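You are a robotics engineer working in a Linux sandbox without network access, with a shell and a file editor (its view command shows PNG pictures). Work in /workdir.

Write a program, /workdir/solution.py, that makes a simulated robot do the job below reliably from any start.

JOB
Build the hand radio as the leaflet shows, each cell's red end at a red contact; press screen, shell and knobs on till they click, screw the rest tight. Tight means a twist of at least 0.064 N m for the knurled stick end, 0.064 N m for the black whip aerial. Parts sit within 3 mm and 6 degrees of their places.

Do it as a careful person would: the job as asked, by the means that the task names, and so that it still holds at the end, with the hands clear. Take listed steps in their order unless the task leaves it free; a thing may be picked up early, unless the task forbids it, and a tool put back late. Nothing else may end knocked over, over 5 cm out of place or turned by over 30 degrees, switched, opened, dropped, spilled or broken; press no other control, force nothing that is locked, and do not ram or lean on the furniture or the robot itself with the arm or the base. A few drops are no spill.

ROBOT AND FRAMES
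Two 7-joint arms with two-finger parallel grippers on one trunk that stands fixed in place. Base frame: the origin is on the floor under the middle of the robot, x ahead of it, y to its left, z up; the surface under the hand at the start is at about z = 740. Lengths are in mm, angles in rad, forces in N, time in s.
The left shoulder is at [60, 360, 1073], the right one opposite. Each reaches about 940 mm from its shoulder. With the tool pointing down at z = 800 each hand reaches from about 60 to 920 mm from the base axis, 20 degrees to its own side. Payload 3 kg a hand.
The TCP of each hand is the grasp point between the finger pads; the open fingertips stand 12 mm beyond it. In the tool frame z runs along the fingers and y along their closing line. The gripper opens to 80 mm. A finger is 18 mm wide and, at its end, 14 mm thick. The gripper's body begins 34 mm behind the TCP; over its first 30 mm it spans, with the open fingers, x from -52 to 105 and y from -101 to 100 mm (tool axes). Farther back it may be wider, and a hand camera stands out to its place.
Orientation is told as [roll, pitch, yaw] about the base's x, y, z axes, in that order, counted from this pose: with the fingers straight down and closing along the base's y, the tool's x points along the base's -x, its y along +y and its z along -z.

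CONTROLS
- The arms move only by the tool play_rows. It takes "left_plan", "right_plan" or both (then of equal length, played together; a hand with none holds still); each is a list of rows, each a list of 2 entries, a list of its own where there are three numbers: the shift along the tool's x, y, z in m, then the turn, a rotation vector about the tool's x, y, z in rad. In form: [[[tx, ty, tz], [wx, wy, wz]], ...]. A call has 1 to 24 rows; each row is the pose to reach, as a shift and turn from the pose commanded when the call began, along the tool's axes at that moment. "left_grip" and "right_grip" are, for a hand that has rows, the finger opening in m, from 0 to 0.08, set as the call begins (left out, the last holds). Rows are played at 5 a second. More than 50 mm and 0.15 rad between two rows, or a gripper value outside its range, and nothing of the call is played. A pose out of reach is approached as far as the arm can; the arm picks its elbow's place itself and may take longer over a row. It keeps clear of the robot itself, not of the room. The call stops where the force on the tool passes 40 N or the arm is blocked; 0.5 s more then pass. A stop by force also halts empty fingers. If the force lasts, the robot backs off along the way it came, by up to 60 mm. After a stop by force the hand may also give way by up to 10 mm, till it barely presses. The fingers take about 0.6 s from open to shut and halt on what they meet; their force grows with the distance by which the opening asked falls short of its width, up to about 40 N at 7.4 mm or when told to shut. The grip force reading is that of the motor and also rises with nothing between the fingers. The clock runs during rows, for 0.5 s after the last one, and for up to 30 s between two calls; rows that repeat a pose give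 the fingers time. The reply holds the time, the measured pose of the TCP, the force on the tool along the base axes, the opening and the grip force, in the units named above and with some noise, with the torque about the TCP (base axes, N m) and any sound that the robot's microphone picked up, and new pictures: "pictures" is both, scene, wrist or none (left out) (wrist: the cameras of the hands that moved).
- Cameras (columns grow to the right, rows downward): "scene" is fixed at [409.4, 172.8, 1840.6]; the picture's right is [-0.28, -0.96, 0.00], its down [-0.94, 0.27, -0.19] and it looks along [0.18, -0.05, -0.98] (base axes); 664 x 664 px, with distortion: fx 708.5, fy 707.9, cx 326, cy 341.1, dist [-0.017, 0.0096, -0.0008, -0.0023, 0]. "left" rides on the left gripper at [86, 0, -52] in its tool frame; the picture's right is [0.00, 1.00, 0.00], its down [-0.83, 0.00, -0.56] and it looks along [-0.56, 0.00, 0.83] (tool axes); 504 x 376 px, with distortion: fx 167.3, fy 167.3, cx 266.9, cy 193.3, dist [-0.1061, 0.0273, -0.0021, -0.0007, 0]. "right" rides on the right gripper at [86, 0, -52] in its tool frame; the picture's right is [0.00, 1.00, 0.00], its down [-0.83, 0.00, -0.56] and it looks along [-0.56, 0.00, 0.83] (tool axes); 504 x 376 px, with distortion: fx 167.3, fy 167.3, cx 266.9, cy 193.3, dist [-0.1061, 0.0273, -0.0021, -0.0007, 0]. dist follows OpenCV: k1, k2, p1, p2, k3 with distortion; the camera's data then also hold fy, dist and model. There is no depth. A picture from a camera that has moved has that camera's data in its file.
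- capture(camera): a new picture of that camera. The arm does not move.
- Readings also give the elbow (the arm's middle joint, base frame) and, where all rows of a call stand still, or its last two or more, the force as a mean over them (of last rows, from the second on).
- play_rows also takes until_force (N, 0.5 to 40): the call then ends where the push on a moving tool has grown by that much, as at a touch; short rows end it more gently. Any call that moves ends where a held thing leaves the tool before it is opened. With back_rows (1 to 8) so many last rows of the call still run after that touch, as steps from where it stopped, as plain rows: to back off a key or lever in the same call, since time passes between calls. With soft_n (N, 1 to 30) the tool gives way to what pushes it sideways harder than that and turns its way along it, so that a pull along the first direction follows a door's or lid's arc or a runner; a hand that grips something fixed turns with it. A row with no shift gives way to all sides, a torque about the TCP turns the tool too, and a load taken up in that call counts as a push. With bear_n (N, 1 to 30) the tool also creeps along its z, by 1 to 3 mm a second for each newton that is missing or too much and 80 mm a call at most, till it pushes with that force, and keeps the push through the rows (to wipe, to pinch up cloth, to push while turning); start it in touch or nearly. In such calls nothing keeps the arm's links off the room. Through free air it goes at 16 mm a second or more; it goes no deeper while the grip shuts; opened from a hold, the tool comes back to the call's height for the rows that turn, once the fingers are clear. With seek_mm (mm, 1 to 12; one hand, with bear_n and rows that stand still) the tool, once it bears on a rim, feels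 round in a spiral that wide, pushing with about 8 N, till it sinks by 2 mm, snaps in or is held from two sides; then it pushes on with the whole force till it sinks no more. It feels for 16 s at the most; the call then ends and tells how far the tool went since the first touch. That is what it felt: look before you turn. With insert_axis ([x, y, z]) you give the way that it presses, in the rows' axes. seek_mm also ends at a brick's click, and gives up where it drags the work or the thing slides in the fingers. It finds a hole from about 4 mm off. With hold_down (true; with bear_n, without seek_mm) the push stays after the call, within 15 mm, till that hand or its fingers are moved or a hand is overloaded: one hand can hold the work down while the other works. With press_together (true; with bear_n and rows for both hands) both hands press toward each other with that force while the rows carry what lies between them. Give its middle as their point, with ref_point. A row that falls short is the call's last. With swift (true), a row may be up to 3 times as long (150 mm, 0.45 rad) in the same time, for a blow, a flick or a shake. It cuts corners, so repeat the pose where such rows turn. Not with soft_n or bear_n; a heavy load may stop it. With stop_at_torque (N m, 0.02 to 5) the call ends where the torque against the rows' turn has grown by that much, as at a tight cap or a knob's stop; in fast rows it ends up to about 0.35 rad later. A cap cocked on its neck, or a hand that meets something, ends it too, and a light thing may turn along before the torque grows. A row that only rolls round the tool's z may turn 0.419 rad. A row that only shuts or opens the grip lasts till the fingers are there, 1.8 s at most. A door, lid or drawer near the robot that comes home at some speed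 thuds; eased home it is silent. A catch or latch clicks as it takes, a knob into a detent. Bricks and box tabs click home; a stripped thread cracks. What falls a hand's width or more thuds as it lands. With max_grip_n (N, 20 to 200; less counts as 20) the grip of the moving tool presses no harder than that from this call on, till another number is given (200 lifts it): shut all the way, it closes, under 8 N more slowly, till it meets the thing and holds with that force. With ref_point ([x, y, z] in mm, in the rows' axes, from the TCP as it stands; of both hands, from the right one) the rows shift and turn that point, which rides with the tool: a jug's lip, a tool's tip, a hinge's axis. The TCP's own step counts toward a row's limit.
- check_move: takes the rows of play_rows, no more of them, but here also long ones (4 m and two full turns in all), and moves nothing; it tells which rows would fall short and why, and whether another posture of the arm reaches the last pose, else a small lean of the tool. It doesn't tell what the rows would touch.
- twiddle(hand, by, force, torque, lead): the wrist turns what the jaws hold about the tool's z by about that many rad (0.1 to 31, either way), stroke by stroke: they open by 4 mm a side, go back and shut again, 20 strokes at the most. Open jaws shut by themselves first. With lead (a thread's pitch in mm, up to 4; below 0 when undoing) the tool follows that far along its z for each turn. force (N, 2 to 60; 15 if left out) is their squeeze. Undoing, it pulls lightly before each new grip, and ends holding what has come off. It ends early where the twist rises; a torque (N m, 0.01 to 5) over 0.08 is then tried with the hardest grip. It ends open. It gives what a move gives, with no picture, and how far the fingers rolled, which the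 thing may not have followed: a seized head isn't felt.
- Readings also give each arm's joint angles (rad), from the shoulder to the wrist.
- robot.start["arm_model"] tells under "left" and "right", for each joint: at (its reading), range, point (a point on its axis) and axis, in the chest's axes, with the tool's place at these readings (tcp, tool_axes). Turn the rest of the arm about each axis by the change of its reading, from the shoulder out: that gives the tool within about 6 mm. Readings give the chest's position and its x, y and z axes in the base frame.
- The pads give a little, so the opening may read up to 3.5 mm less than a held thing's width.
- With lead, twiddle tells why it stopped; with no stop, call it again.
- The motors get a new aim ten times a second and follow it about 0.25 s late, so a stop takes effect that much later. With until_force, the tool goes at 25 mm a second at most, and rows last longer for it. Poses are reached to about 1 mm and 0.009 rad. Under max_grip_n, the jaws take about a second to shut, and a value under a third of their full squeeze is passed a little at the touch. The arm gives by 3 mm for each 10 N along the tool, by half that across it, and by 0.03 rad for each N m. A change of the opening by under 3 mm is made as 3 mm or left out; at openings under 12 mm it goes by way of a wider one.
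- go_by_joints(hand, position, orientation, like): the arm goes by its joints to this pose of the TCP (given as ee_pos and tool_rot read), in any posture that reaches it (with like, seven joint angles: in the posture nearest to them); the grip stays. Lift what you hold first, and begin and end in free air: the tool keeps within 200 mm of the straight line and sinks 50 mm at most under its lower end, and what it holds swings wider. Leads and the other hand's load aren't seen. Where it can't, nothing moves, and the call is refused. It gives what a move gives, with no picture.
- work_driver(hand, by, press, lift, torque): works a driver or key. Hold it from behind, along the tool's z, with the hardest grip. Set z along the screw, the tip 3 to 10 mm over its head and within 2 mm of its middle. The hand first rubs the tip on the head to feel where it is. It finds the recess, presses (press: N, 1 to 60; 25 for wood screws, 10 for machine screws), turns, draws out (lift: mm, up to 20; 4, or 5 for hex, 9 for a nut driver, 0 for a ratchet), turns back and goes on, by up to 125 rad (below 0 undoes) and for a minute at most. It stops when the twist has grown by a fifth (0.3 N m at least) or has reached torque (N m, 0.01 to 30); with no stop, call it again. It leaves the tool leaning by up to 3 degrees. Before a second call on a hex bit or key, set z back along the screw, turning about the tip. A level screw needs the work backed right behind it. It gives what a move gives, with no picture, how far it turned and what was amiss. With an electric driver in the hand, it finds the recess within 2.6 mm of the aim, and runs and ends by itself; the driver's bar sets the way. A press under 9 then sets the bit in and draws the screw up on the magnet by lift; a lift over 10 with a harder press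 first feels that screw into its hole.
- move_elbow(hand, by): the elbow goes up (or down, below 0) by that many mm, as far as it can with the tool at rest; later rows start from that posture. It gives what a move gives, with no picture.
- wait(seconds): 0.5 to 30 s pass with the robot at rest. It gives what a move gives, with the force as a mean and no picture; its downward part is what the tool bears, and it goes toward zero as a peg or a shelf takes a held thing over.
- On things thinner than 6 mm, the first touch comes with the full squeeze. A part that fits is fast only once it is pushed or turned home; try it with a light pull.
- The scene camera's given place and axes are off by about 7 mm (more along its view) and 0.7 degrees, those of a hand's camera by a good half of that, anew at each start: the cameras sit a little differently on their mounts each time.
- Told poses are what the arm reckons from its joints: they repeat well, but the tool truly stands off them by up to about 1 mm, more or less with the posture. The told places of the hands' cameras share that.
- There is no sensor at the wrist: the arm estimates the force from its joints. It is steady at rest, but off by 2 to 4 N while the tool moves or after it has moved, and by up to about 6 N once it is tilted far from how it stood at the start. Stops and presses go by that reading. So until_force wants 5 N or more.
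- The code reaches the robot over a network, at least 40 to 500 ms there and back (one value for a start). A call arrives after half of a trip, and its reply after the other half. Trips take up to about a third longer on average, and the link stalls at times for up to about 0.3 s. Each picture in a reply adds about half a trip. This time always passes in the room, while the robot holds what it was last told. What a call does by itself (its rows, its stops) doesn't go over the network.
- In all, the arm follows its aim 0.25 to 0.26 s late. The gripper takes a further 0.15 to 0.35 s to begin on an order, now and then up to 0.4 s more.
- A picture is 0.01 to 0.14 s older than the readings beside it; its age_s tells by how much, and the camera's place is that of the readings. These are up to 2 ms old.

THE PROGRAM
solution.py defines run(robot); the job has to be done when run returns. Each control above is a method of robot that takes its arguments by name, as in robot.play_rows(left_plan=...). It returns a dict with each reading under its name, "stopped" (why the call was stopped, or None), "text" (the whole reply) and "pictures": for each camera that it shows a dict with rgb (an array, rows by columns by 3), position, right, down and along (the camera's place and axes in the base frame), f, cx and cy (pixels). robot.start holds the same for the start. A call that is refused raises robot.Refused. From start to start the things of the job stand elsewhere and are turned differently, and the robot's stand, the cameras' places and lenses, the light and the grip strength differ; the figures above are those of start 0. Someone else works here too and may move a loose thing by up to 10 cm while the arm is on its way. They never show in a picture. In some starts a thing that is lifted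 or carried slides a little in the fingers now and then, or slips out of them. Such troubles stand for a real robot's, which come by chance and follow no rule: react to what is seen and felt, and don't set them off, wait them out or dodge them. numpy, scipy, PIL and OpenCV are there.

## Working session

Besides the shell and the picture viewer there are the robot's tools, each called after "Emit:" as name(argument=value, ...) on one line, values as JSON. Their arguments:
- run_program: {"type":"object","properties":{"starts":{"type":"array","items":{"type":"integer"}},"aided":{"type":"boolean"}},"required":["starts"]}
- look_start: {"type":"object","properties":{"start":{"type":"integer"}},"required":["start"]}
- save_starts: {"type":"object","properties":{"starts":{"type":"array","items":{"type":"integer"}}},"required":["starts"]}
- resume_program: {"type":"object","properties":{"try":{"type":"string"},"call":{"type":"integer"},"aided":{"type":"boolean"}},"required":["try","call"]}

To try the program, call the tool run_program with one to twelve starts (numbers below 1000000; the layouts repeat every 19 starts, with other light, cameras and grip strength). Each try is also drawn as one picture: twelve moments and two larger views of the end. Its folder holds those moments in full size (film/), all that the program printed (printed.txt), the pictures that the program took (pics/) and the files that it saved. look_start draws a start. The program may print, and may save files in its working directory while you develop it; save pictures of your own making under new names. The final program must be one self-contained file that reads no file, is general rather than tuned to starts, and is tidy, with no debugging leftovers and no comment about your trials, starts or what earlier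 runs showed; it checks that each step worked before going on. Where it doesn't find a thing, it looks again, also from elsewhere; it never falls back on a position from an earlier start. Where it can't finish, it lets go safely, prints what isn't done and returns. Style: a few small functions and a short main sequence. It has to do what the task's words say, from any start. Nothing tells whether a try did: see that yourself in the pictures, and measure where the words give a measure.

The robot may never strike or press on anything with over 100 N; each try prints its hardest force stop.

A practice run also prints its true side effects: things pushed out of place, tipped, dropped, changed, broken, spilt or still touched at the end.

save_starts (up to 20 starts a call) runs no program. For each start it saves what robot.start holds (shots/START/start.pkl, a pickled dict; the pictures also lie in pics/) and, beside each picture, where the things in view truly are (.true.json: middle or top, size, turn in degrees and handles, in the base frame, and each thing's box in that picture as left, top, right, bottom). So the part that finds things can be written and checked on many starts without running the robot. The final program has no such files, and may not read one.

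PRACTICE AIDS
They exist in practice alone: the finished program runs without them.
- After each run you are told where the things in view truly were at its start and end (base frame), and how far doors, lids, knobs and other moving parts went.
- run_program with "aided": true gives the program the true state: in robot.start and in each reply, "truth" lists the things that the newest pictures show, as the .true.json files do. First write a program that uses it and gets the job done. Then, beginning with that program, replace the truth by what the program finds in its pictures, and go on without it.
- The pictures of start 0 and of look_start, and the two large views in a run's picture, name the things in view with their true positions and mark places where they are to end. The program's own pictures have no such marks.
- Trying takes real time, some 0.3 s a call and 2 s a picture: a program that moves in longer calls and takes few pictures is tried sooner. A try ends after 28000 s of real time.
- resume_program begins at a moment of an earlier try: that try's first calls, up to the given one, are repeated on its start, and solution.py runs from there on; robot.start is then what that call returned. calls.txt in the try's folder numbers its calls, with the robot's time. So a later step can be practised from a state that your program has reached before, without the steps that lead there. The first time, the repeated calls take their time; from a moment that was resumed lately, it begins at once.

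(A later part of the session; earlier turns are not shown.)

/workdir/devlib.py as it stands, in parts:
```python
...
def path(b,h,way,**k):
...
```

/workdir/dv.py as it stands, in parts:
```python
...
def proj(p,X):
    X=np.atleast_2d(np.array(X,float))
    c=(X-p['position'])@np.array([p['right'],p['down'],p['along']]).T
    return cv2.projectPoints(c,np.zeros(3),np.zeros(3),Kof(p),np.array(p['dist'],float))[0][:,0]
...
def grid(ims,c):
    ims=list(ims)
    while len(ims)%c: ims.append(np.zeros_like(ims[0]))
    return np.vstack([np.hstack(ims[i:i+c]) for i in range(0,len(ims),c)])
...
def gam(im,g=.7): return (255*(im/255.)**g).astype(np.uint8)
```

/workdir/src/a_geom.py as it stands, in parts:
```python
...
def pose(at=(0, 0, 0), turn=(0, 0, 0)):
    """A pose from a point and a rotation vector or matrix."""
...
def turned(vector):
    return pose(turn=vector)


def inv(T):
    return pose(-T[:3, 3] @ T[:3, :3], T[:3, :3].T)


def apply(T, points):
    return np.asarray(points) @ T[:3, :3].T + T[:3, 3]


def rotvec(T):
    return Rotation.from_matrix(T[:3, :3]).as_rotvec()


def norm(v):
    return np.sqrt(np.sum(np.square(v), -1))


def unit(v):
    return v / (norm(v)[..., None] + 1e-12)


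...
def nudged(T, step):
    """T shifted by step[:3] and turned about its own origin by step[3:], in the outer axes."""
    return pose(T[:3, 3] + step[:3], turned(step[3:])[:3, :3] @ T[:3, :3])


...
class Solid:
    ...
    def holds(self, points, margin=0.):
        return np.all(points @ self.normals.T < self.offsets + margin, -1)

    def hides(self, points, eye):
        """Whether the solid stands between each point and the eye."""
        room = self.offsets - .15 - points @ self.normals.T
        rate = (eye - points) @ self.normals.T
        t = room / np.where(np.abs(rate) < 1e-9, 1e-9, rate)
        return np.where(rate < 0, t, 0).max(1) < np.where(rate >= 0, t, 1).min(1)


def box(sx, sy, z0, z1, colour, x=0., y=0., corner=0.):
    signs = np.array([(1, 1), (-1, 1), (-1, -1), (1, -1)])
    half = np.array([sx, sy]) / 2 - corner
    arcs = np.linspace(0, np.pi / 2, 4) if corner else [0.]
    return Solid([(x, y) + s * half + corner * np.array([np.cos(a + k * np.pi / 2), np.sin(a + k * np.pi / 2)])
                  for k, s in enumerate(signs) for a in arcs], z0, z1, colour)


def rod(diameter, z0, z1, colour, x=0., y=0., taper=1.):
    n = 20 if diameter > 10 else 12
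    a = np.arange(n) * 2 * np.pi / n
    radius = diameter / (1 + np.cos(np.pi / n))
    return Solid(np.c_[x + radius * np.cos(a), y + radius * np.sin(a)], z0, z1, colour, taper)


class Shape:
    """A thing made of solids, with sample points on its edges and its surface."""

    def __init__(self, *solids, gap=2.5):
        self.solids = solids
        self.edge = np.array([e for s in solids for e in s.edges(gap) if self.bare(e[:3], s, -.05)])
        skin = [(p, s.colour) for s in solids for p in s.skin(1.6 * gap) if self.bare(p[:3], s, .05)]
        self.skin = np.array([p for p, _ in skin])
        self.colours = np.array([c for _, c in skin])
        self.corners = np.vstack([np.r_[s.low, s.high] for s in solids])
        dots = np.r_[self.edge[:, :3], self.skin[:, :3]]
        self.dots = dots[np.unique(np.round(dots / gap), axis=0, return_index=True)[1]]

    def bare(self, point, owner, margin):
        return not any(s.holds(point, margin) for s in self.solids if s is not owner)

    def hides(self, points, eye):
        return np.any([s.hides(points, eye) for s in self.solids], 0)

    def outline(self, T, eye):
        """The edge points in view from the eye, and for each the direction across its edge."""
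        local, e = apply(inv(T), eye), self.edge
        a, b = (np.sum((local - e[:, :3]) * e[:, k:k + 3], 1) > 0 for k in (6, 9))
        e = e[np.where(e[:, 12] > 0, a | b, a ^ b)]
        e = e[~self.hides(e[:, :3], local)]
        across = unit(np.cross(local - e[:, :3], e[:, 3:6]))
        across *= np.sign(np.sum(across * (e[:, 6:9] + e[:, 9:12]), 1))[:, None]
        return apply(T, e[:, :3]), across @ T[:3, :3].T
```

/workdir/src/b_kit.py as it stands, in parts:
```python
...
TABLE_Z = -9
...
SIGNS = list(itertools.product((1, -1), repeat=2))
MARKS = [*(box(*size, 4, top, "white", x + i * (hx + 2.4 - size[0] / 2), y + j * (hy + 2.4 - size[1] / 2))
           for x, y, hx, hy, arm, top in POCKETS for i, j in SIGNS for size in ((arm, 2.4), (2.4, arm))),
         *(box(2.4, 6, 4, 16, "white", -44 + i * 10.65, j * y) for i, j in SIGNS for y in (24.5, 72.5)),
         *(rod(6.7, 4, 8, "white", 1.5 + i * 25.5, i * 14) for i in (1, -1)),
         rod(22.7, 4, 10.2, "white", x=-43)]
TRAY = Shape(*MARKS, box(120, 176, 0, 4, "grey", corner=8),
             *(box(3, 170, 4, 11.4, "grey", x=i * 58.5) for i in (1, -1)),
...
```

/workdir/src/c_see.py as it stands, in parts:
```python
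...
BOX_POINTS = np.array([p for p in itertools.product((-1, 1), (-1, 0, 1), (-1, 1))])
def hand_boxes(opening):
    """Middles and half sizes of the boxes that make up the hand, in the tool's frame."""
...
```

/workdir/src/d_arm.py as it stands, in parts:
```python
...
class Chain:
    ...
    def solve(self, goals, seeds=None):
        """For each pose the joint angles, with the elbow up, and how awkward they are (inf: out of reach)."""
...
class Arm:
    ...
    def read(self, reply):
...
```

```bash
cd /workdir && ls runs && du -sh runs/006_start0/* && df -h . | tail -1 && cat dv.py cal0.py cal1.py meas.py && python3 -c "
import pickle
d=pickle.load(open('runs/006_start0/log.pkl','rb'))
for t in d['truth'][:5]: print(t)
print(len(d['log']))
print(d['start'].keys())
"
```

```text
002_start14
003_start0
004_start2
004_start8
005_start11
006_start0
006_start1
006_start10
006_start13
006_start14
006_start15
006_start16
006_start2
006_start4
006_start5
006_start6
006_start7
4.0K	runs/006_start0/calls.txt
2.5M	runs/006_start0/film
1.2M	runs/006_start0/film.png
39M	runs/006_start0/log.pkl
17M	runs/006_start0/pics
0	runs/006_start0/printed.txt
4.0K	runs/006_start0/solution.py
/dev/vda        252G  2.2G   79G   3% /
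import numpy as np,cv2,pickle,json
def Kof(p): return np.array([[p['f'],0,p['cx']],[0,p['fy'],p['cy']],[0,0,1.]])
def proj(p,X):
    X=np.atleast_2d(np.array(X,float))
    c=(X-p['position'])@np.array([p['right'],p['down'],p['along']]).T
    return cv2.projectPoints(c,np.zeros(3),np.zeros(3),Kof(p),np.array(p['dist'],float))[0][:,0]
def virt(p,T,half,n=400):
    """virtual upright pinhole view centred on T"""
    T=np.array(T,float); d=T-p['position']; d/=np.linalg.norm(d)
    up=np.array([0,0,1.]) if abs(d[2])<.995 else np.array(p['down'])
    r=np.cross(d,up); r/=np.linalg.norm(r); dn=np.cross(d,r)
    g=(np.arange(n)+.5-n/2)/n*2*half
    X=T+g[None,:,None]*r+g[:,None,None]*dn
    uv=proj(p,X.reshape(-1,3)).reshape(n,n,2).astype(np.float32)
    return cv2.remap(np.ascontiguousarray(p['rgb'][:,:,::-1]),uv[...,0],uv[...,1],cv2.INTER_CUBIC)
def grid(ims,c):
    ims=list(ims)
    while len(ims)%c: ims.append(np.zeros_like(ims[0]))
    return np.vstack([np.hstack(ims[i:i+c]) for i in range(0,len(ims),c)])
def truth(s):
    d={}
    for c in ['scene','left','right']:
        for t in json.load(open(f'/workdir/shots/{s%19}/pics/000_{c}.true.json'))['things']:
            d[(t['name'],tuple(t['centre']))]=t
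    return list(d.values())
def gam(im,g=.7): return (255*(im/255.)**g).astype(np.uint8)
import sys; sys.path.insert(0,'src')
from a_geom import *
from dv import gam,grid
import pickle
from scipy.optimize import least_squares
R0=np.diag([-1.,1,-1])
def toolT(S,h): return pose(S[h+'_ee_pos'],Rotation.from_euler('xyz',S[h+'_tool_rot']).as_matrix()@R0)
def camT(p):
    u,_,v=np.linalg.svd(np.array([p['right'],p['down'],p['along']]).T); return pose(p['position'],u@v)
class V:
    def __init__(s,p,T):
        s.p=p; s.told=T; s.T=T; s.im=cv2.GaussianBlur(p['rgb'].astype(np.float32),(0,0),.5)
    def proj(s,P):
        c=(P-s.T[:3,3])@s.T[:3,:3]; z=np.maximum(c[...,2],1); x=c[...,0]/z; y=c[...,1]/z; r=x*x+y*y
        k1,k2,p1,p2,k3=s.p['dist']; g=1+r*(k1+r*(k2+r*k3))
        return np.stack([s.p['f']*(x*g+2*p1*x*y+p2*(r+2*x*x))+s.p['cx'],s.p['fy']*(y*g+p1*(r+2*y*y)+2*p2*x*y)+s.p['cy']],-1)
    def samp(s,P):
        uv=s.proj(P).astype(np.float32); return cv2.remap(s.im,uv[...,0],uv[...,1],cv2.INTER_CUBIC,borderMode=cv2.BORDER_REPLICATE)
    def ok(s,P):
        uv=s.proj(P); return (uv[:,0]>4)&(uv[:,0]<500)&(uv[:,1]>4)&(uv[:,1]<np.where(abs(abs(uv[:,0]-267)-90)<50,236,300))
def ortho(v,c,z,hx,hy,res=.2):
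    xs=c[0]+hx-np.arange(int(2*hx/res))*res; ys=c[1]+hy-np.arange(int(2*hy/res))*res
    P=np.stack([*np.meshgrid(xs,ys,indexing='ij'),np.full((len(xs),len(ys)),z)],-1)
    return np.clip(v.samp(P),0,255).astype(np.uint8)[...,::-1]
def measure(v,P,M,reach,sign=0):
    d=norm(P-v.T[:3,3]); px=1/norm(v.proj(P+M*.5)-v.proj(P-M*.5))
    k=np.arange(-int(reach*2)-2,int(reach*2)+3)*.5
    I=v.samp(P[:,None]+M[:,None]*(px[:,None]*k)[...,None])
    g=I[:,2:]-I[:,:-2]; k=k[1:-1]
    g=norm(g) if not sign else np.maximum(sign*g.sum(-1),0)/1.7
    j=np.argmax(g[:,1:-1]*np.exp(-.5*(k[1:-1]/reach)**2),1)+1; i=np.arange(len(j))
    a,b,c=g[i,j-1],g[i,j],g[i,j+1]
    off=k[j]+.25*(a-c)/np.minimum(a-2*b+c,-1e-6)
    good=(b>=a)&(b>=c)&(b>8)
    return off*px,px,b,good
def tray(q):
    t,H=q['t'],q['H']; S=[]
    def br(cx,cy,hx,hy,l):
        for sx in(1,-1):
            for sy in(1,-1):
                S.append(box(l,t,3,H,0,cx+sx*(hx+t-l/2),cy+sy*(hy+t/2)))
                S.append(box(t,l,3,H,0,cx+sx*(hx+t/2),cy+sy*(hy+t-l/2)))
    for s in(1,-1):
        br(q['gx'],s*q['gy'],q['gh'],q['gh'],q['gl'])
        br(q['px'],s*q['py'],q['phx'],q['phy'],q['pl'])
    br(q['sx'],0,q['shx'],q['shy'],q['sl'])
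    return S
if __name__=='__main__':
  L=pickle.load(open('runs/004_start2/log.pkl','rb'))
  for mode in['cam','tool']:
    q=dict(t=2.8,H=10,gx=0,gy=50,gh=22.5,gl=11.5,px=42,py=57,phx=9.5,phy=11.5,pl=8,sx=45,shx=8.5,shy=18.5,sl=8)
    M0=inv(toolT(L[0][2],'right'))@camT(L[0][2]['pictures']['right'])
    vs=[V(r['pictures'][h],camT(r['pictures'][h]) if mode=='cam' else toolT(r,h)@M0) for t,h,r in L[:13]]
    # hand-picked start: four round posts
    if mode=='cam':
        ims=[]
        for v in vs[:6]:
            im=gam(ortho(v,(650,0),759,70,100,1/3)); ims.append(im)
        cv2.imwrite('v/a.png',grid(ims,3))
from cal0 import *
def marks(q):
    """top-face edge points, outward normals (3d), of bright features"""
    P=[];N=[];t=q['t']
    def seg(a,b,n,z,k):
        for f in np.linspace(.2,.8,k): P.append([*(np.array(a)*(1-f)+np.array(b)*f),z]); N.append([*n,0])
    def br(cx,cy,hx,hy,l,z):
        for sx in(1,-1):
            for sy in(1,-1):
                c=np.array([cx+sx*hx,cy+sy*hy]); s=np.array([sx,sy])
                seg(c+s*[t,t],c+s*[t,t-l],(sx,0),z,3); seg(c+s*[t,t],c+s*[t-l,t],(0,sy),z,3)
                seg(c-s*[0,1],c+s*[0,t-l],(-sx,0),z,3); seg(c-s*[1,0],c+s*[t-l,0],(0,-sy),z,3)
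                seg(c+s*[1,t-l],c+s*[t-1,t-l],(0,-sy),z,1); seg(c+s*[t-l,1],c+s*[t-l,t-1],(-sx,0),z,1)
    def circ(x,y,r,z,sg,n):
        for a in np.arange(n)*2*np.pi/n: P.append([x+r*np.cos(a),y+r*np.sin(a),z]); N.append([sg*np.cos(a),sg*np.sin(a),0])
    for s in(1,-1):
        br(q['gx'],s*q['gy'],q['gh'],q['gh'],q['gl'],q['gz'])
        br(q['px'],s*q['py'],q['phx'],q['phy'],q['pl'],q['pz'])
        circ(q['bx']+s*q['bhx'],s*q['bhy'],q['br'],q['bz'],1,10)
        circ(q['bx']-s*q['bhx'],s*q['bhy'],q['br2'],q['bz'],1,10)
    br(q['sx'],0,q['shx'],q['shy'],q['sl'],q['sz'])
    circ(q['rx'],0,q['ro'],q['rz'],1,20); circ(q['rx'],0,q['ri'],q['rz'],-1,20)
    for s in(1,-1):
        for cy in(1,-1):
          for e in(1,-1):
            y=s*q['cy']+e*q['cd']; x=q['cx']+cy*q['ch']
            seg((x,y-2),(x,y+2),(-cy,0),q['cz'],2); seg((x+cy*t,y-2),(x+cy*t,y+2),(cy,0),q['cz'],2)
            for g in(1,-1): seg((x+cy*1,y+g*3),(x+cy*(t-1),y+g*3),(0,g),q['cz'],1)
    for s in(1,-1):
        seg((s*q['ox'],-70),(s*q['ox'],70),(s,0),q['oz'],12); seg((-40,s*q['oy']),(40,s*q['oy']),(0,s),q['oz'],8)
    return np.array(P),np.array(N,float)
Q=dict(t=2.8,gx=0,gy=50,gh=22.4,gl=11.5,gz=8,px=41.4,py=57.4,phx=9.3,phy=11.3,pl=8,pz=8,sx=45,shx=8.3,shy=18.3,sl=8,sz=8,
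  bx=.4,bhx=25,bhy=14,br=3.3,br2=4.5,bz=8,rx=-43.2,ro=11.6,ri=9.4,rz=8,cx=-43.5,cy=47,cd=24,ch=9.4,cz=13,ox=60,oy=88,oz=9)
def template(q,res):
    P,N=marks(q); n=(len(P)-40)
    im=np.zeros((int(130/res),int(190/res)),np.float32)
    for p in (P-N*1.3)[:n]: cv2.circle(im,(int((95-p[1])/res),int((65-p[0])/res)),1,1,-1)
    return cv2.GaussianBlur(im,(0,0),1)
def bundle(vs,tray0,q,free,sig_view=(0,0),verbose=True,init=None):
    # coarse
    D=np.zeros(6); tp=template(q,1.); A=[];B=[]
    best=None
    for dz in(-8,-4,0,4,8):
        A=[];B=[];sc=0
        for v in vs[:4]:
            v.T=pose([0,0,dz])@v.told
            g=ortho(v,tray0,757,77,107,1.).mean(-1).astype(np.float32); g-=cv2.GaussianBlur(g,(0,0),4)
            r=cv2.matchTemplate(g,tp,cv2.TM_CCOEFF_NORMED); i,j=np.unravel_index(r.argmax(),r.shape); sc+=r.max()
            A.append(v.told[:3,:3]); B.append([i-12,j-12,dz])
        if best is None or sc>best[0]: best=(sc,A,B)
    D[:3]=np.linalg.lstsq(np.vstack(best[1]),np.ravel(best[2]),rcond=None)[0]
    x=np.r_[D,0,0,0,0,[q[k] for k in free],np.zeros(6*len(vs))]; x0=x.copy(); nf=10+len(free)
    if init is not None: x[:10]=init[:10]
    def unpack(x):
        qq=dict(q); qq.update(zip(free,x[10:nf])); P,N=marks(qq)
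        T=pose([tray0[0]+x[6],tray0[1]+x[7],749+x[8]],[0,0,x[9]])
        return qq,apply(T,P),N@T[:3,:3].T,[v.told@pose(x[:3],x[3:6])@pose(e[:3]*sig_view[0],e[3:]*sig_view[1]) for v,e in zip(vs,x[nf:].reshape(-1,6))]
    for it,reach in enumerate([2.5,2,2,1.5,1.5,1.2,1.2,1.2]):
        qq,P,N,Ts=unpack(x); obs=[]
        for v,T in zip(vs,Ts):
            v.T=T; ray=unit(P-T[:3,3]); M=unit(np.cross(ray,np.cross(N,Z))); M*=np.sign(np.sum(M*N,1))[:,None]
            off,px,b,good=measure(v,P,M,reach,-1); good&=v.ok(P)&(np.sum(ray*N,1)>-.25)
            Ti=inv(T); obs.append((good,apply(Ti,P+M*off[:,None])[good],(M@Ti[:3,:3].T)[good],px[good]))
        def res(x):
            qq,P,N,Ts=unpack(x)
            r=[np.sum((apply(inv(T),P[g])-A)*M,1)/px/.3 for T,(g,A,M,px) in zip(Ts,obs)]
            return np.r_[np.concatenate(r),x[nf:]*2,(x[10:nf]-x0[10:nf])/2,x[8]/5]
        s=least_squares(res,x,loss='soft_l1',max_nfev=4,x_scale='jac'); x=s.x
    qq,P,N,Ts=unpack(x)
    for v,T in zip(vs,Ts): v.T=T
    r=s.fun[:sum(len(o[1]) for o in obs)]*.3
    if verbose:
        print('D',np.round(x[:3],2),np.round(x[3:6],4),'tray',np.round(x[6:10],3),'n',len(r),'mad px',np.median(abs(r))*1.48)
        print({k:round(float(qq[k]),2) for k in free})
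        if sig_view[0]: print(np.round(x[nf:].reshape(-1,6)*np.repeat(sig_view,3)*[1,1,1,1e3,1e3,1e3],2))
    return qq,x
Q.update(t=2.4,gy=50,gh=22.4,gl=10.4,gz=9.4,px=42,py=58,phx=9.4,phy=11.4,pl=7.4,pz=8.4,sx=45,shx=8.4,shy=18.4,sl=7.4,sz=9.4,bx=1.5,bhx=25.5,bhy=14,br=3.35,br2=4.3,bz=5.3,rx=-43,ro=11.3,ri=9.25,rz=7.4,cx=-44,cy=48.5,cd=24,ch=9.45,cz=13.3,oz=8.6)
if __name__=='__main__':
  L=pickle.load(open('runs/004_start2/log.pkl','rb'))
  for mode in['cam','tool']:
    M0=inv(toolT(L[0][2],'right'))@camT(L[0][2]['pictures']['right'])
    vs=[V(r['pictures'][h],camT(r['pictures'][h]) if mode=='cam' else toolT(r,h)@M0) for t,h,r in L[:13]]
    q,x=bundle(vs,(650,0),Q,[])
    q,x=bundle(vs,(650,0),q,[k for k in Q if k[-1]=='z' and k!='gz'],(.5,.001),init=x)
    if mode=='cam': pickle.dump([v.T for v in vs],open('v/T2.pkl','wb'))
from cal0 import *
L=pickle.load(open('runs/004_start2/log.pkl','rb'))
Ts=pickle.load(open('v/T2.pkl','rb'))
DR=pose([.46,3.21,-7.39],[-.0023,.0028,.0064])
vs=[V(r['pictures'][h],camT(r['pictures'][h])@(DR if h=='right' else np.eye(4))) for t,h,r in L]
for v,T in zip(vs,Ts): v.T=T
TR=pose([649.8,-1.92,749],[0,0,-.004])
def plane(v,T,o,a,b,ra,rb,res=.1,g=.55,tick=5):
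    """image on the plane o+s*a+t*b (frame T): s to the right, t upward"""
    s=np.arange(ra[0],ra[1],res); t=np.arange(rb[1],rb[0],-res)
    P=np.array(o,float)+s[None,:,None]*a+t[:,None,None]*b
    im=gam(np.ascontiguousarray(np.clip(v.samp(apply(T,P)),0,255).astype(np.uint8)[...,::-1]),g)
    for k in range(int(np.ceil(ra[0]/tick))*tick,int(ra[1]),tick):
        u=int((k-ra[0])/res); cv2.putText(im,str(k),(u+2,12),0,.4,(0,255,255))
        for m in range(int(np.ceil(rb[0]/tick))*tick,int(rb[1]),tick):
            w=int((rb[1]-m)/res); cv2.drawMarker(im,(u,w),(0,255,255),0,5); cv2.putText(im,str(m),(0,w-2),0,.4,(0,255,255))
    return im
if __name__=='__main__':
    ims=[plane(vs[7],TR,(0,-81.5,0),X,Z,(-65,-20),(0,30)),plane(vs[4],TR,(0,-81.5,0),X,Z,(-65,-20),(0,30)),plane(vs[9],TR,(0,81.5,0),X,Z,(-65,-20),(0,30)),plane(vs[6],TR,(0,-15.5,0),X,Z,(-65,-20),(0,30)),
     plane(vs[10],TR,(57,0,0),Y,Z,(5,50),(0,30)),plane(vs[5],TR,(57,0,0),Y,Z,(5,50),(0,30)),plane(vs[12],TR,(0,85,0),X,Z,(-20,25),(0,30)),plane(vs[11],TR,(27,0,0),Y,Z,(-25,20),(0,30))]
    a=grid(ims,4)
    b=plane(vs[8],TR,(0,0,20),Y,X,(-90,90),(-66,-15))
    c=plane(vs[8],TR,(0,0,5),Y,X,(-90,90),(-66,-15))
    cv2.imwrite('v/a.png',np.vstack([a,b,c]))
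{'name': 'round cell', 'centre': [535.0, 378.0, 749.0], 'size': [65.0, 18.0, 18.0], 'yaw': 106.0, 'tilt': 171, 'foot_top_z': [739.0, 759.0]}
{'name': 'red stick gimbal', 'centre': [719.0, 432.0, 773.0], 'size': [44.0, 44.0, 48.0], 'yaw': 113.0, 'tilt': 0, 'foot_top_z': [749.0, 797.0]}
{'name': 'trim pot', 'centre': [539.0, 156.0, 761.0], 'size': [22.0, 18.0, 42.0], 'yaw': -134.0, 'tilt': 0, 'foot_top_z': [740.0, 782.0]}
{'name': 'round cell', 'centre': [639.0, 355.0, 758.0], 'size': [65.0, 18.0, 18.0], 'yaw': -90.0, 'tilt': 3, 'foot_top_z': [748.0, 767.0]}
{'name': 'blue stick gimbal', 'centre': [898.0, 415.0, 764.0], 'size': [44.0, 44.0, 48.0], 'yaw': -51.0, 'tilt': 0, 'foot_top_z': [740.0, 788.0]}
66
dict_keys(['stopped', 'text', 'clock', 'left_ee_pos', 'left_tool_rot', 'left_contact_force', 'left_torque', 'left_gripper_width', 'left_finger_force', 'left_joint angles', 'left_elbow', 'right_ee_pos', 'right_tool_rot', 'right_contact_force', 'right_torque', 'right_gripper_width', 'right_finger_force', 'right_joint angles', 'right_elbow', 'chest position', 'chest axes', 'truth', 'pictures', 'arm_model'])
```

```bash
cd /workdir && cat > ds.py <<'E'
import sys; sys.path[:0]=['/workdir','/workdir/src']
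import pickle,numpy as np,cv2
from dv import grid,gam
STARTS=[0,1,2,4,5,6,7,10,13,14,15,16]
def load(s): return pickle.load(open(f'/workdir/runs/006_start{s}/log.pkl','rb'))
E
python3 -c "
from ds import *
d=load(4)
ims=[e['picture']['rgb'][::-1,::-1,::-1] for e in d['log'] if e['tag'] in('survey','tray') and e['side']=='left']
cv2.imwrite('v/a.png',grid(ims,3))
print(d['log'][0]['picture'].keys())
"
```

```text
dict_keys(['position', 'right', 'down', 'along', 'f', 'cx', 'cy', 'fy', 'dist', 'model', 'age_s', 'rgb'])
```

View /workdir/v/a.png

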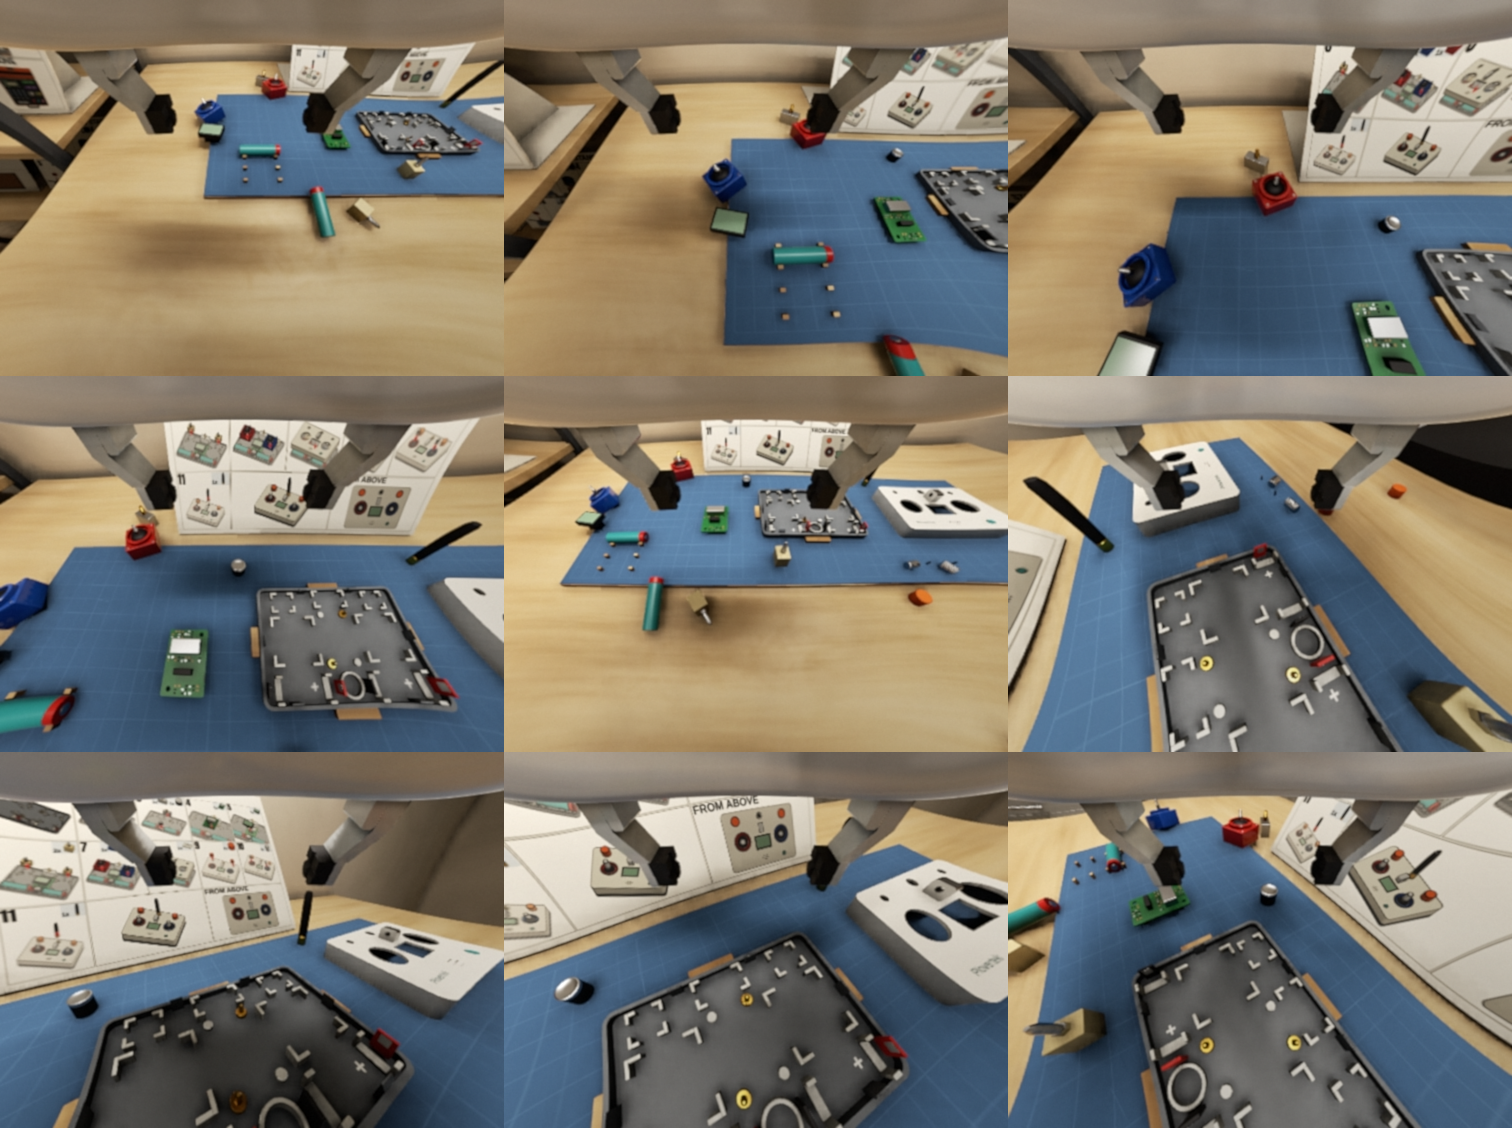

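```bash
cd /workdir && python3 -c "
from ds import *
from c_see import *
d=load(4)
import dv
ims=[]
for side in ('left','right'):
  A=np.array([e['picture']['rgb'] for e in d['log'] if e['side']==side]).astype(np.float32)
  im=np.ascontiguousarray(np.median(A,0).astype(np.uint8)[...,::-1])
  im=cv2.resize(gam(im),None,fx=2,fy=2,interpolation=cv2.INTER_CUBIC)
  p=dict(d['log'][0]['picture']); M=d['mount'][side]
  p.update(position=M[:3,3],right=M[:3,0],down=M[:3,1],along=M[:3,2])
  for m,h in list(zip(*hand_boxes(80)))[:4]:
    uv=dv.proj(p,m+h*BOX_POINTS)*2
    cv2.polylines(im,[cv2.convexHull(uv.astype(np.int32))],True,(0,255,0))
  ims.append(im[350:])
cv2.imwrite('v/a.png',grid(ims,1))
"
```

```text
(no output)
```

View /workdir/v/a.png

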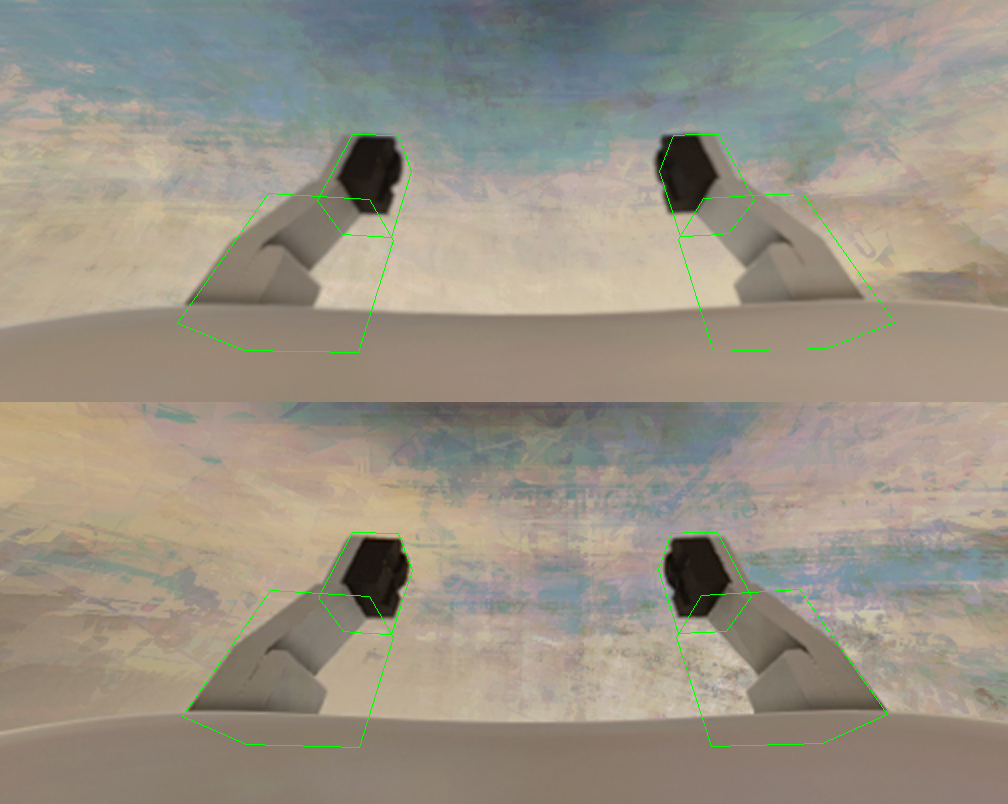

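```bash
cd /workdir && cat > src/c_see.py <<'E'
from b_kit import *  # DEV


# ---------------------------------------------------------------- pictures

DOWN = np.diag([-1., 1, -1, 1])
BOX_POINTS = np.array([p for p in itertools.product((-1, 1), (-1, 0, 1), (-1, 1))])


def hand_boxes(opening):
    """Middles and half sizes of the boxes that make up the hand, in the tool's frame; fingers first."""
    w = opening / 2
    boxes = np.array([(-9, 9, w, w + 14, -9, 12), (-9, 9, -w - 14, -w, -9, 12),
                      (-11, 11, w, w + 26, -34, -9), (-11, 11, -w - 26, -w, -34, -9),
                      (-32, 32, -101, 101, -100, -34), (-52, 52, -101, 101, -160, -43),
                      (72, 96, -16, 16, -70, -47), (50, 112, -16, 16, -110, -64)], float)
    return (boxes[:, ::2] + boxes[:, 1::2]) / 2, (boxes[:, 1::2] - boxes[:, ::2]) / 2


def camera_pose(picture):
    axes = np.transpose([picture["right"], picture["down"], picture["along"]])
    return pose(picture["position"], Rotation.from_matrix(axes).as_matrix())


def lookup(image, pixels):
    """The image's values at any array of pixel positions."""
    flat = pixels.reshape(-1, 2).astype(np.float32)
    rows = np.pad(flat, ((0, 256 - len(flat) % 256), (0, 0))).reshape(-1, 256, 2)
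    values = cv2.remap(image, rows, None, cv2.INTER_LINEAR).reshape(-1, *image.shape[2:])
    return values[:len(flat)].reshape(*pixels.shape[:-1], *image.shape[2:])


class View:
    """A picture, with the pose of its camera and of the hand that carries it."""

    def __init__(self, picture, camera, tool=None, opening=80.):
        self.picture, self.camera, self.tool = picture, camera, tool
        self.image = cv2.GaussianBlur(picture["rgb"].astype(np.float32), (0, 0), .6)
        self.free = np.zeros(self.image.shape[:2], np.uint8)
        self.free[3:-3 if tool is None else 318, 3:-3] = 1
        if tool is not None:
            for middle, half in list(zip(*hand_boxes(opening)))[:4]:
                self.cover(apply(tool, middle + (half + .8) * BOX_POINTS))

    @property
    def eye(self):
        return self.camera[:3, 3]

    def project(self, points):
        c, p = (points - self.eye) @ self.camera[:3, :3], self.picture
        x, y = (np.clip(c[..., k] / np.maximum(c[..., 2], 1e-3), -3, 3) for k in (0, 1))
        k1, k2, p1, p2, k3 = p["dist"]
        r = x * x + y * y
        g = 1 + r * (k1 + r * (k2 + r * k3))
        return np.stack([p["f"] * (x * g + 2 * p1 * x * y + p2 * (r + 2 * x * x)) + p["cx"],
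                         p["fy"] * (y * g + p1 * (r + 2 * y * y) + 2 * p2 * x * y) + p["cy"]], -1)

    def cover(self, corners):
        """Leaves out the pixels of a convex thing."""
        cv2.fillConvexPoly(self.free, cv2.convexHull(np.rint(self.project(corners)).astype(np.int32)), 0)

    def shows(self, points):
        return lookup(self.free, self.project(points)) > 0

    def colours(self, points):
        return lookup(self.image, self.project(points))

    def edges(self, points, across, reach, falling=False):
        """Seeks an edge near each point: how far it lies across (px), the mm per pixel, and its contrast."""
        pixels = self.project(points)
        along = unit(self.project(points + .3 * np.cross(unit(points - self.eye), across)) - pixels)
        way = (self.project(points + .3 * across) - pixels) / .3
        way -= along * np.sum(way * along, 1)[:, None]
        k = np.arange(-int(2 * reach) - 2, int(2 * reach) + 3) / 2
        line = pixels[:, None] + k[:, None] * unit(way)[:, None]
        profile = sum(lookup(self.image, line + s * along[:, None]) for s in (-1, 0, 1)) / 3
        step = profile[:, 2:] - profile[:, :-2]
        step = np.maximum(0, -step.sum(2)) / 1.7 if falling else norm(step)
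        a, b, c = step[:, :-2], step[:, 1:-1], step[:, 2:]
        contrast = b / (np.sqrt(profile[:, 2:-2].mean(2) + 10) * 1.2) * ((b >= a) & (b > c))
        i = np.arange(len(b)), np.argmax(np.minimum(contrast, 1 + .2 * contrast) * np.exp(-(k[2:-2] / reach) ** 2), 1)
        offset = k[2:-2][i[1]] + np.clip(.25 * (a - c)[i] / np.minimum((a - 2 * b + c)[i], -1e-6), -.25, .25)
        return offset, 1 / (norm(way) + 1e-6), contrast[i]


# ---------------------------------------------------------------- fitting shapes to pictures

ANY_WAY = np.array([20, 20, 20, .5, .5, .5])
ON_LEVEL = np.array([20, 20, 1e-3, 1e-5, 1e-5, .5])


def sightings(view, shape, T, reach, others=(), falling=False):
    """The shape's edges as found in a view: points, directions across (px per mm), offsets (px), weights."""
    points, across = shape.outline(T, view.eye)
    seen = view.shows(points)
    for other, at in others:
        seen &= ~other.hides(apply(inv(at), points), apply(inv(at), view.eye))
    points, across = points[seen], across[seen]
    offset, scale, contrast = view.edges(points, across, reach, falling)
    return points, across / scale[:, None], offset, np.clip(contrast * 1.6 - .3, 0, 1)


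def robust_step(J, offset, weight, width, give, strayed):
    """The step that explains most offsets; `give` is how far each unknown may stray from its first guess."""
    step = np.zeros(J.shape[1])
    for _ in range(4):
        w = weight / (1 + ((offset - J @ step) / width) ** 2) ** 2
        step = np.linalg.solve((J.T * w) @ J + np.diag(give ** -2.), (J.T * w) @ offset - strayed / give ** 2)
    return step


def fit(shape, T, views, give=ANY_WAY, reaches=(3, 2, 2, 1.5, 1.2, 1.2), others=(), falling=False):
    """The pose near T at which the shape's edges lie on those in the views, and the share that does."""
    strayed, pivot = np.zeros(6), shape.corners.mean(0)
    for reach in reaches:
        found = [sightings(view, shape, T, reach, others, falling) for view in views]
        points, across, offset, weight = map(np.concatenate, zip(*found))
        J = np.c_[across, np.cross(points - apply(T, pivot), across)]
        step = robust_step(J, offset, weight, reach * .7, give, strayed)
        strayed += step
        T = nudged(T @ pose(pivot), step) @ pose(-pivot)
    return T, np.sum(weight * np.exp(-((offset - J @ step) / .8) ** 2)) / (len(weight) + 5)


def plan_view(view, T, half, gap):
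    """The colours of the plane z = 0 of T as seen from above, and where the view shows it."""
    x, y = np.meshgrid(*(np.arange(-h, h + gap / 2, gap) for h in half), indexing="ij")
    points = apply(T, np.stack([x, y, 0 * x], -1))
    return view.colours(points), view.shows(points)


def find_mat(views, height):
    """A first guess at the tray's frame, from the blue mat on the table; None if no mat shows."""
    level, best = pose((600, 0, height - TABLE_Z)), (1500, None)
    for turn in np.arange(-.5, .51, .025):
        frame, votes = level @ turned(Z * turn), 0
        for view in views:
            rgb, seen = plan_view(view, frame, (400, 700), 5)
            blueness = np.log((rgb[..., 2] + 5) / (rgb[..., 0] + 5))
            votes = votes + seen * ((blueness > .25) - 1. * (blueness < -.15))
        sums = cv2.boxFilter(np.clip(votes, -1, 1), -1, (157, 57), normalize=False)
        i, j = np.unravel_index(sums.argmax(), sums.shape)
        if sums.max() > best[0]:
            best = sums.max(), frame @ pose((i * 5 - 400, j * 5 - 700, 0))
    return best[1]


def spot_marks(view, tray):
    """How well, and how far shifted in the tray's plane, a view shows the white marks of the tray."""
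    x, y = np.meshgrid(np.arange(-58., 59), np.arange(-86., 87), indexing="ij")
    marks = np.any([s.holds(np.stack([x, y, 0 * x + 10], -1), .3) for s in BRACKETS], 0)
    rgb, seen = plan_view(view, tray @ pose(Z * 9.5), (88, 116), 1)
    grey = np.log(rgb.min(2) + 10)
    grey = np.clip(grey - cv2.GaussianBlur(grey, (0, 0), 4), -.4, .4) * seen
    likeness = cv2.matchTemplate(grey, cv2.GaussianBlur(marks.astype(np.float32), (0, 0), 1), cv2.TM_CCOEFF_NORMED)
    return likeness.max(), np.subtract(np.unravel_index(likeness.argmax(), likeness.shape), 30)


def calibrate(views, tray):
    """From views of the empty tray: its pose, the camera's true mount on the hand, and the share of edges met."""
    mount, trials = inv(views[0].tool) @ views[0].camera, []
    for rise, turn in itertools.product((-8, -4, 0, 4, 8), (-.03, 0, .03)):
        guess = tray @ pose(Z * rise, Z * turn)
        likeness, shifts = zip(*(spot_marks(view, guess) for view in views))
        trials.append((sum(likeness), guess, rise, shifts))
    _, guess, rise, shifts = max(trials, key=lambda trial: trial[0])
    rows = [np.c_[-guess[:3, :3].T @ view.camera[:3, :3], np.eye(3)[:, :2]] for view in views]
    step = robust_step(np.vstack(rows), np.c_[shifts, [rise] * len(views)].ravel(), 1, 10,
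                       np.array([5, 5, 5, 50, 50.]), 0)
    tray, mount, strayed = guess @ pose((*step[3:], -rise)), mount @ pose(step[:3]), np.zeros(12)
    give = np.array([20, 20, 2, 1e-5, 1e-5, .1, 8, 8, 8, .02, .02, .02])
    for reach in (3, 3, 2.5, 2, 2, 1.5, 1.2, 1.2):
        rows = []
        for view in views:
            view.camera = view.tool @ mount
            points, across, offset, weight = sightings(view, MARKS, tray, reach, falling=True)
            R = view.camera[:3, :3]
            rows.append(np.c_[across, np.cross(points - tray[:3, 3], across),
                              -across @ R, -np.cross(points - view.eye, across) @ R, offset, weight])
        J, offset, weight = np.split(np.vstack(rows), [12, 13], 1)
        step = robust_step(J, offset[:, 0], weight[:, 0], reach * .7, give, strayed)
        strayed += step
        tray, mount = nudged(tray, step[:6]), mount @ pose(step[6:9], step[9:])
    return tray, mount, np.mean(weight * np.exp(-(offset / .8) ** 2))
E
python3 - <<'E'
s=open('/workdir/src/b_kit.py').read()
s=s.replace('''MARKS = [*(box(*size, 4, top, "white", x + i * (hx + 2.4 - size[0] / 2), y + j * (hy + 2.4 - size[1] / 2))
           for x, y, hx, hy, arm, top in POCKETS for i, j in SIGNS for size in ((arm, 2.4), (2.4, arm))),
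         *(box(2.4, 6, 4, 16, "white", -44 + i * 10.65, j * y) for i, j in SIGNS for y in (24.5, 72.5)),
         *(rod(6.7, 4, 8, "white", 1.5 + i * 25.5, i * 14) for i in (1, -1)),
         rod(22.7, 4, 10.2, "white", x=-43)]
TRAY = Shape(*MARKS, box(''','''BRACKETS = [box(*size, 4, top, "white", x + i * (hx + 2.4 - size[0] / 2), y + j * (hy + 2.4 - size[1] / 2))
            for x, y, hx, hy, arm, top in POCKETS for i, j in SIGNS for size in ((arm, 2.4), (2.4, arm))]
GUARDS = [box(2.4, 6, 4, 16, "white", -44 + i * 10.65, j * y) for i, j in SIGNS for y in (24.5, 72.5)]
POSTS = [rod(6.7, 4, 8, "white", 1.5 + i * 25.5, i * 14) for i in (1, -1)] + [rod(22.7, 4, 10.2, "white", x=-43)]
MARKS = Shape(*BRACKETS, *GUARDS, *POSTS, tops=True)
TRAY = Shape(*MARKS.solids, box(''')
open('/workdir/src/b_kit.py','w').write(s)
s=open('/workdir/src/a_geom.py').read()
i=s.index('    def hides(self, points, eye):\n        """Whether the solid'); j=s.index('def box(')
s=s[:i].rstrip()+'\n\n\n'+s[j:]
i=s.index('class Shape:')
s=s[:i]+'''class Shape:
    """A thing made of solids, with sample points on its edges (or only the top ones) and its surface."""

    def __init__(self, *solids, gap=2.5, tops=False):
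        self.solids = solids
        self.normals = np.vstack([s.normals for s in solids])
        self.offsets = np.concatenate([s.offsets for s in solids])
        self.firsts = np.cumsum([0] + [len(s.offsets) for s in solids[:-1]])
        edge = np.array([e for s in solids for e in s.edges(gap) if not tops or e[11] > .99])
        self.edge = edge[self.depth(edge[:, :3] + .02 * edge[:, 6:9] + .1 * edge[:, 9:12] * (not tops)) > 0]
        skin, colours = map(np.array, zip(*((p, s.colour) for s in solids for p in s.skin(1.6 * gap))))
        bare = self.depth(skin[:, :3] + .05 * skin[:, 3:]) > 0
        self.skin, self.colours = skin[bare], colours[bare]
        self.corners = np.vstack([np.r_[s.low, s.high] for s in solids])
        dots = np.r_[self.edge[:, :3], self.skin[:, :3]]
        self.dots = dots[np.unique(np.round(dots / gap), axis=0, return_index=True)[1]]

    def depth(self, points):
        """About how far each point lies outside the shape; below 0 inside."""
        return np.maximum.reduceat(points @ self.normals.T - self.offsets, self.firsts, -1).min(-1)

    def hides(self, points, eye):
        """Whether the shape stands between each point and the eye."""
        rate = (eye - points) @ self.normals.T
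        t = (self.offsets - .15 - points @ self.normals.T) / np.where(np.abs(rate) < 1e-9, 1e-9, rate)
        return np.any(np.maximum.reduceat(np.where(rate < 0, t, 0), self.firsts, 1).clip(0)
                      < np.minimum.reduceat(np.where(rate > -1e-9, t, 1), self.firsts, 1).clip(max=1), 1)

    def outline(self, T, eye):
        """The edge points in view from the eye, and for each the direction across its edge."""
        local, e = apply(inv(T), eye), self.edge
        a, b = (np.sum((local - e[:, :3]) * e[:, k:k + 3], 1) > 0 for k in (6, 9))
        e = e[np.where(e[:, 12] > 0, a | b, a ^ b)]
        e = e[~self.hides(e[:, :3], local)]
        across = unit(np.cross(local - e[:, :3], e[:, 3:6]))
        across *= np.sign(np.sum(across * (e[:, 6:9] + e[:, 9:12] * .01), 1))[:, None]
        return apply(T, e[:, :3]), across @ T[:3, :3].T
'''
open('/workdir/src/a_geom.py','w').write(s)
E
cat > t2.py <<'E'
from ds import *
from c_see import *
import time
np.set_printoptions(precision=2,suppress=True,linewidth=200)
out={}
for s in STARTS:
    d=load(s); t0=time.time()
    P=d['start']['pictures']
    vs=[View(P['scene'],camera_pose(P['scene']))]+[View(P[h],camera_pose(P[h]),camera_pose(P[h])@inv(d['mount'][h])) for h in('left','right')]
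    T=find_mat(vs,740)
    print(s,'mat',T[:3,3]-d['tray'][:3,3],rotvec(T)[2],round(time.time()-t0,2))
    for h in('left','right'):
        t0=time.time()
        vs=[View(e['picture'],e['tool']@d['mount'][h],e['tool']) for e in d['log'] if e['side']==h and (e['tag']=='tray')]
        vs+=[View(e['picture'],e['tool']@d['mount'][h],e['tool']) for e in d['log'] if e['side']==h and (e['tag']=='survey')][3:4]
        tr,M,sh=calibrate(vs,T)
        D=inv(d['mount'][h])@M
        print('   ',h[0],tr[:3,3]-d['tray'][:3,3],round(rotvec(tr)[2]*1e3,1),D[:3,3],rotvec(D)*1e3,round(sh,2),round(time.time()-t0,2))
        out[s,h]=tr,M
pickle.dump(out,open('v/cal.pkl','wb'))
E
python3 t2.py
```

```text
0 mat [-5.  0.  0.] 4.440892098500626e-16 0.4
    l [0.64 1.04 0.4 ] 0.9 [-5.16 -0.69 -4.31] [-1.1  -6.29  2.49] 0.93 1.92
    r [0.2  0.11 0.73] -0.1 [-2.29  0.66 -3.33] [6.04 2.33 2.71] 0.87 1.88
1 mat [0. 0. 0.] 4.440892098500626e-16 0.36
    l [-0.03  0.11  0.53] 1.7 [ 2.52  0.47 -4.82] [ 7.12  4.08 -1.54] 0.83 1.88
    r [-0.11 -0.25  0.31] -2.3 [ 1.45  2.77 -2.13] [-0.5   0.27 -1.66] 0.9 1.84
2 mat [0. 5. 0.] 4.440892098500626e-16 0.29
    l [ 0.1  -0.14  0.97] 0.8 [-0.61  0.83  1.38] [ 6.15 13.99 -4.15] 0.91 1.85
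    r [-0.02 -1.16  0.05] 3.2 [ 0.67  2.57 -6.84] [-5.77  8.17  1.25] 0.92 1.88
4 mat [-6.15 -2.64  0.  ] 0.025000000000000466 0.32
    l [-0.56  0.32 -0.07] -1.3 [ 2.59  2.47 -1.07] [2.38 0.07 9.33] 0.82 1.88
    r [-0.2  -0.21  0.74] 0.3 [-0.07  1.04  0.92] [-5.83 -0.2   0.47] 0.92 1.92
5 mat [0. 0. 0.] 4.440892098500626e-16 0.34
    l [-0.29  0.25 -0.31] 0.7 [-3.48  5.15  4.92] [ -7.37  -5.51 -12.02] 0.92 1.91
    r [-0.23  0.29  0.81] -0.4 [ 3.34 -0.1  -0.02] [-2.23  8.85 -5.39] 0.79 1.93
6 mat [-10.   0.   0.] 4.440892098500626e-16 0.41
    l [0.04 0.29 0.72] 0.5 [0.52 3.11 2.46] [ 2.59 -1.96 -1.66] 0.91 1.97
    r [-0.01  0.48  0.86] 0.4 [-0.77  4.15  7.21] [-11.3   -3.58  10.46] 0.95 1.96
7 mat [ 5. -5.  0.] 4.440892098500626e-16 0.4
    l [0.11 0.1  1.08] -1.2 [ 0.19 -1.08  0.86] [6.   0.7  1.71] 0.91 2.0
    r [-0.13  0.16  0.86] 0.3 [ 5.43 -2.88  2.86] [-6.04 -1.69  1.64] 0.92 2.08
10 mat [-5.14  6.12  0.  ] 0.025000000000000466 0.37
    l [ 0.31 -0.07  0.53] 2.7 [ 0.62  0.52 -4.95] [-0.91  4.12 -3.67] 0.92 2.04
    r [0.2  0.26 0.59] 0.6 [-3.41 -2.8  -3.25] [-9.61  1.79 -2.8 ] 0.91 2.07
13 mat [ 5. -5.  0.] 4.440892098500626e-16 0.37
    l [0.04 0.04 0.47] -0.0 [-2.84  0.55 -1.67] [3.78 3.82 2.16] 0.78 2.05
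    r [-0.44 -0.83 -0.18] -1.1 [1.55 2.56 8.94] [4.73 5.81 7.34] 0.79 2.01
14 mat [ 0. 10.  0.] 4.440892098500626e-16 0.37
    l [ 0.61 -0.17  1.61] -0.5 [-2.31  1.55 -6.11] [-1.2   2.43 -1.28] 0.76 2.05
    r [-0.34  0.28  0.74] 1.7 [-0.75  1.58  4.17] [-9.1  -6.71  2.56] 0.89 2.02
15 mat [-10.   0.   0.] 4.440892098500626e-16 0.38
    l [0.08 0.27 0.99] 2.1 [ 3.29  2.56 -7.36] [-10.99   6.81   3.83] 0.85 2.02
    r [-0.58  0.54  0.97] 3.3 [0.18 4.42 0.35] [-11.47  11.95   1.1 ] 0.92 2.01
16 mat [-5. -5.  0.] 4.440892098500626e-16 0.35
    l [-0.74  0.81 -0.25] -0.7 [-0.21  1.87 -3.12] [-0.6  -1.05  8.39] 0.89 2.01
    r [-0.31  0.26  0.35] 4.4 [-2.84  1.11  5.65] [-7.46 14.22 -8.17] 0.85 2.03
```

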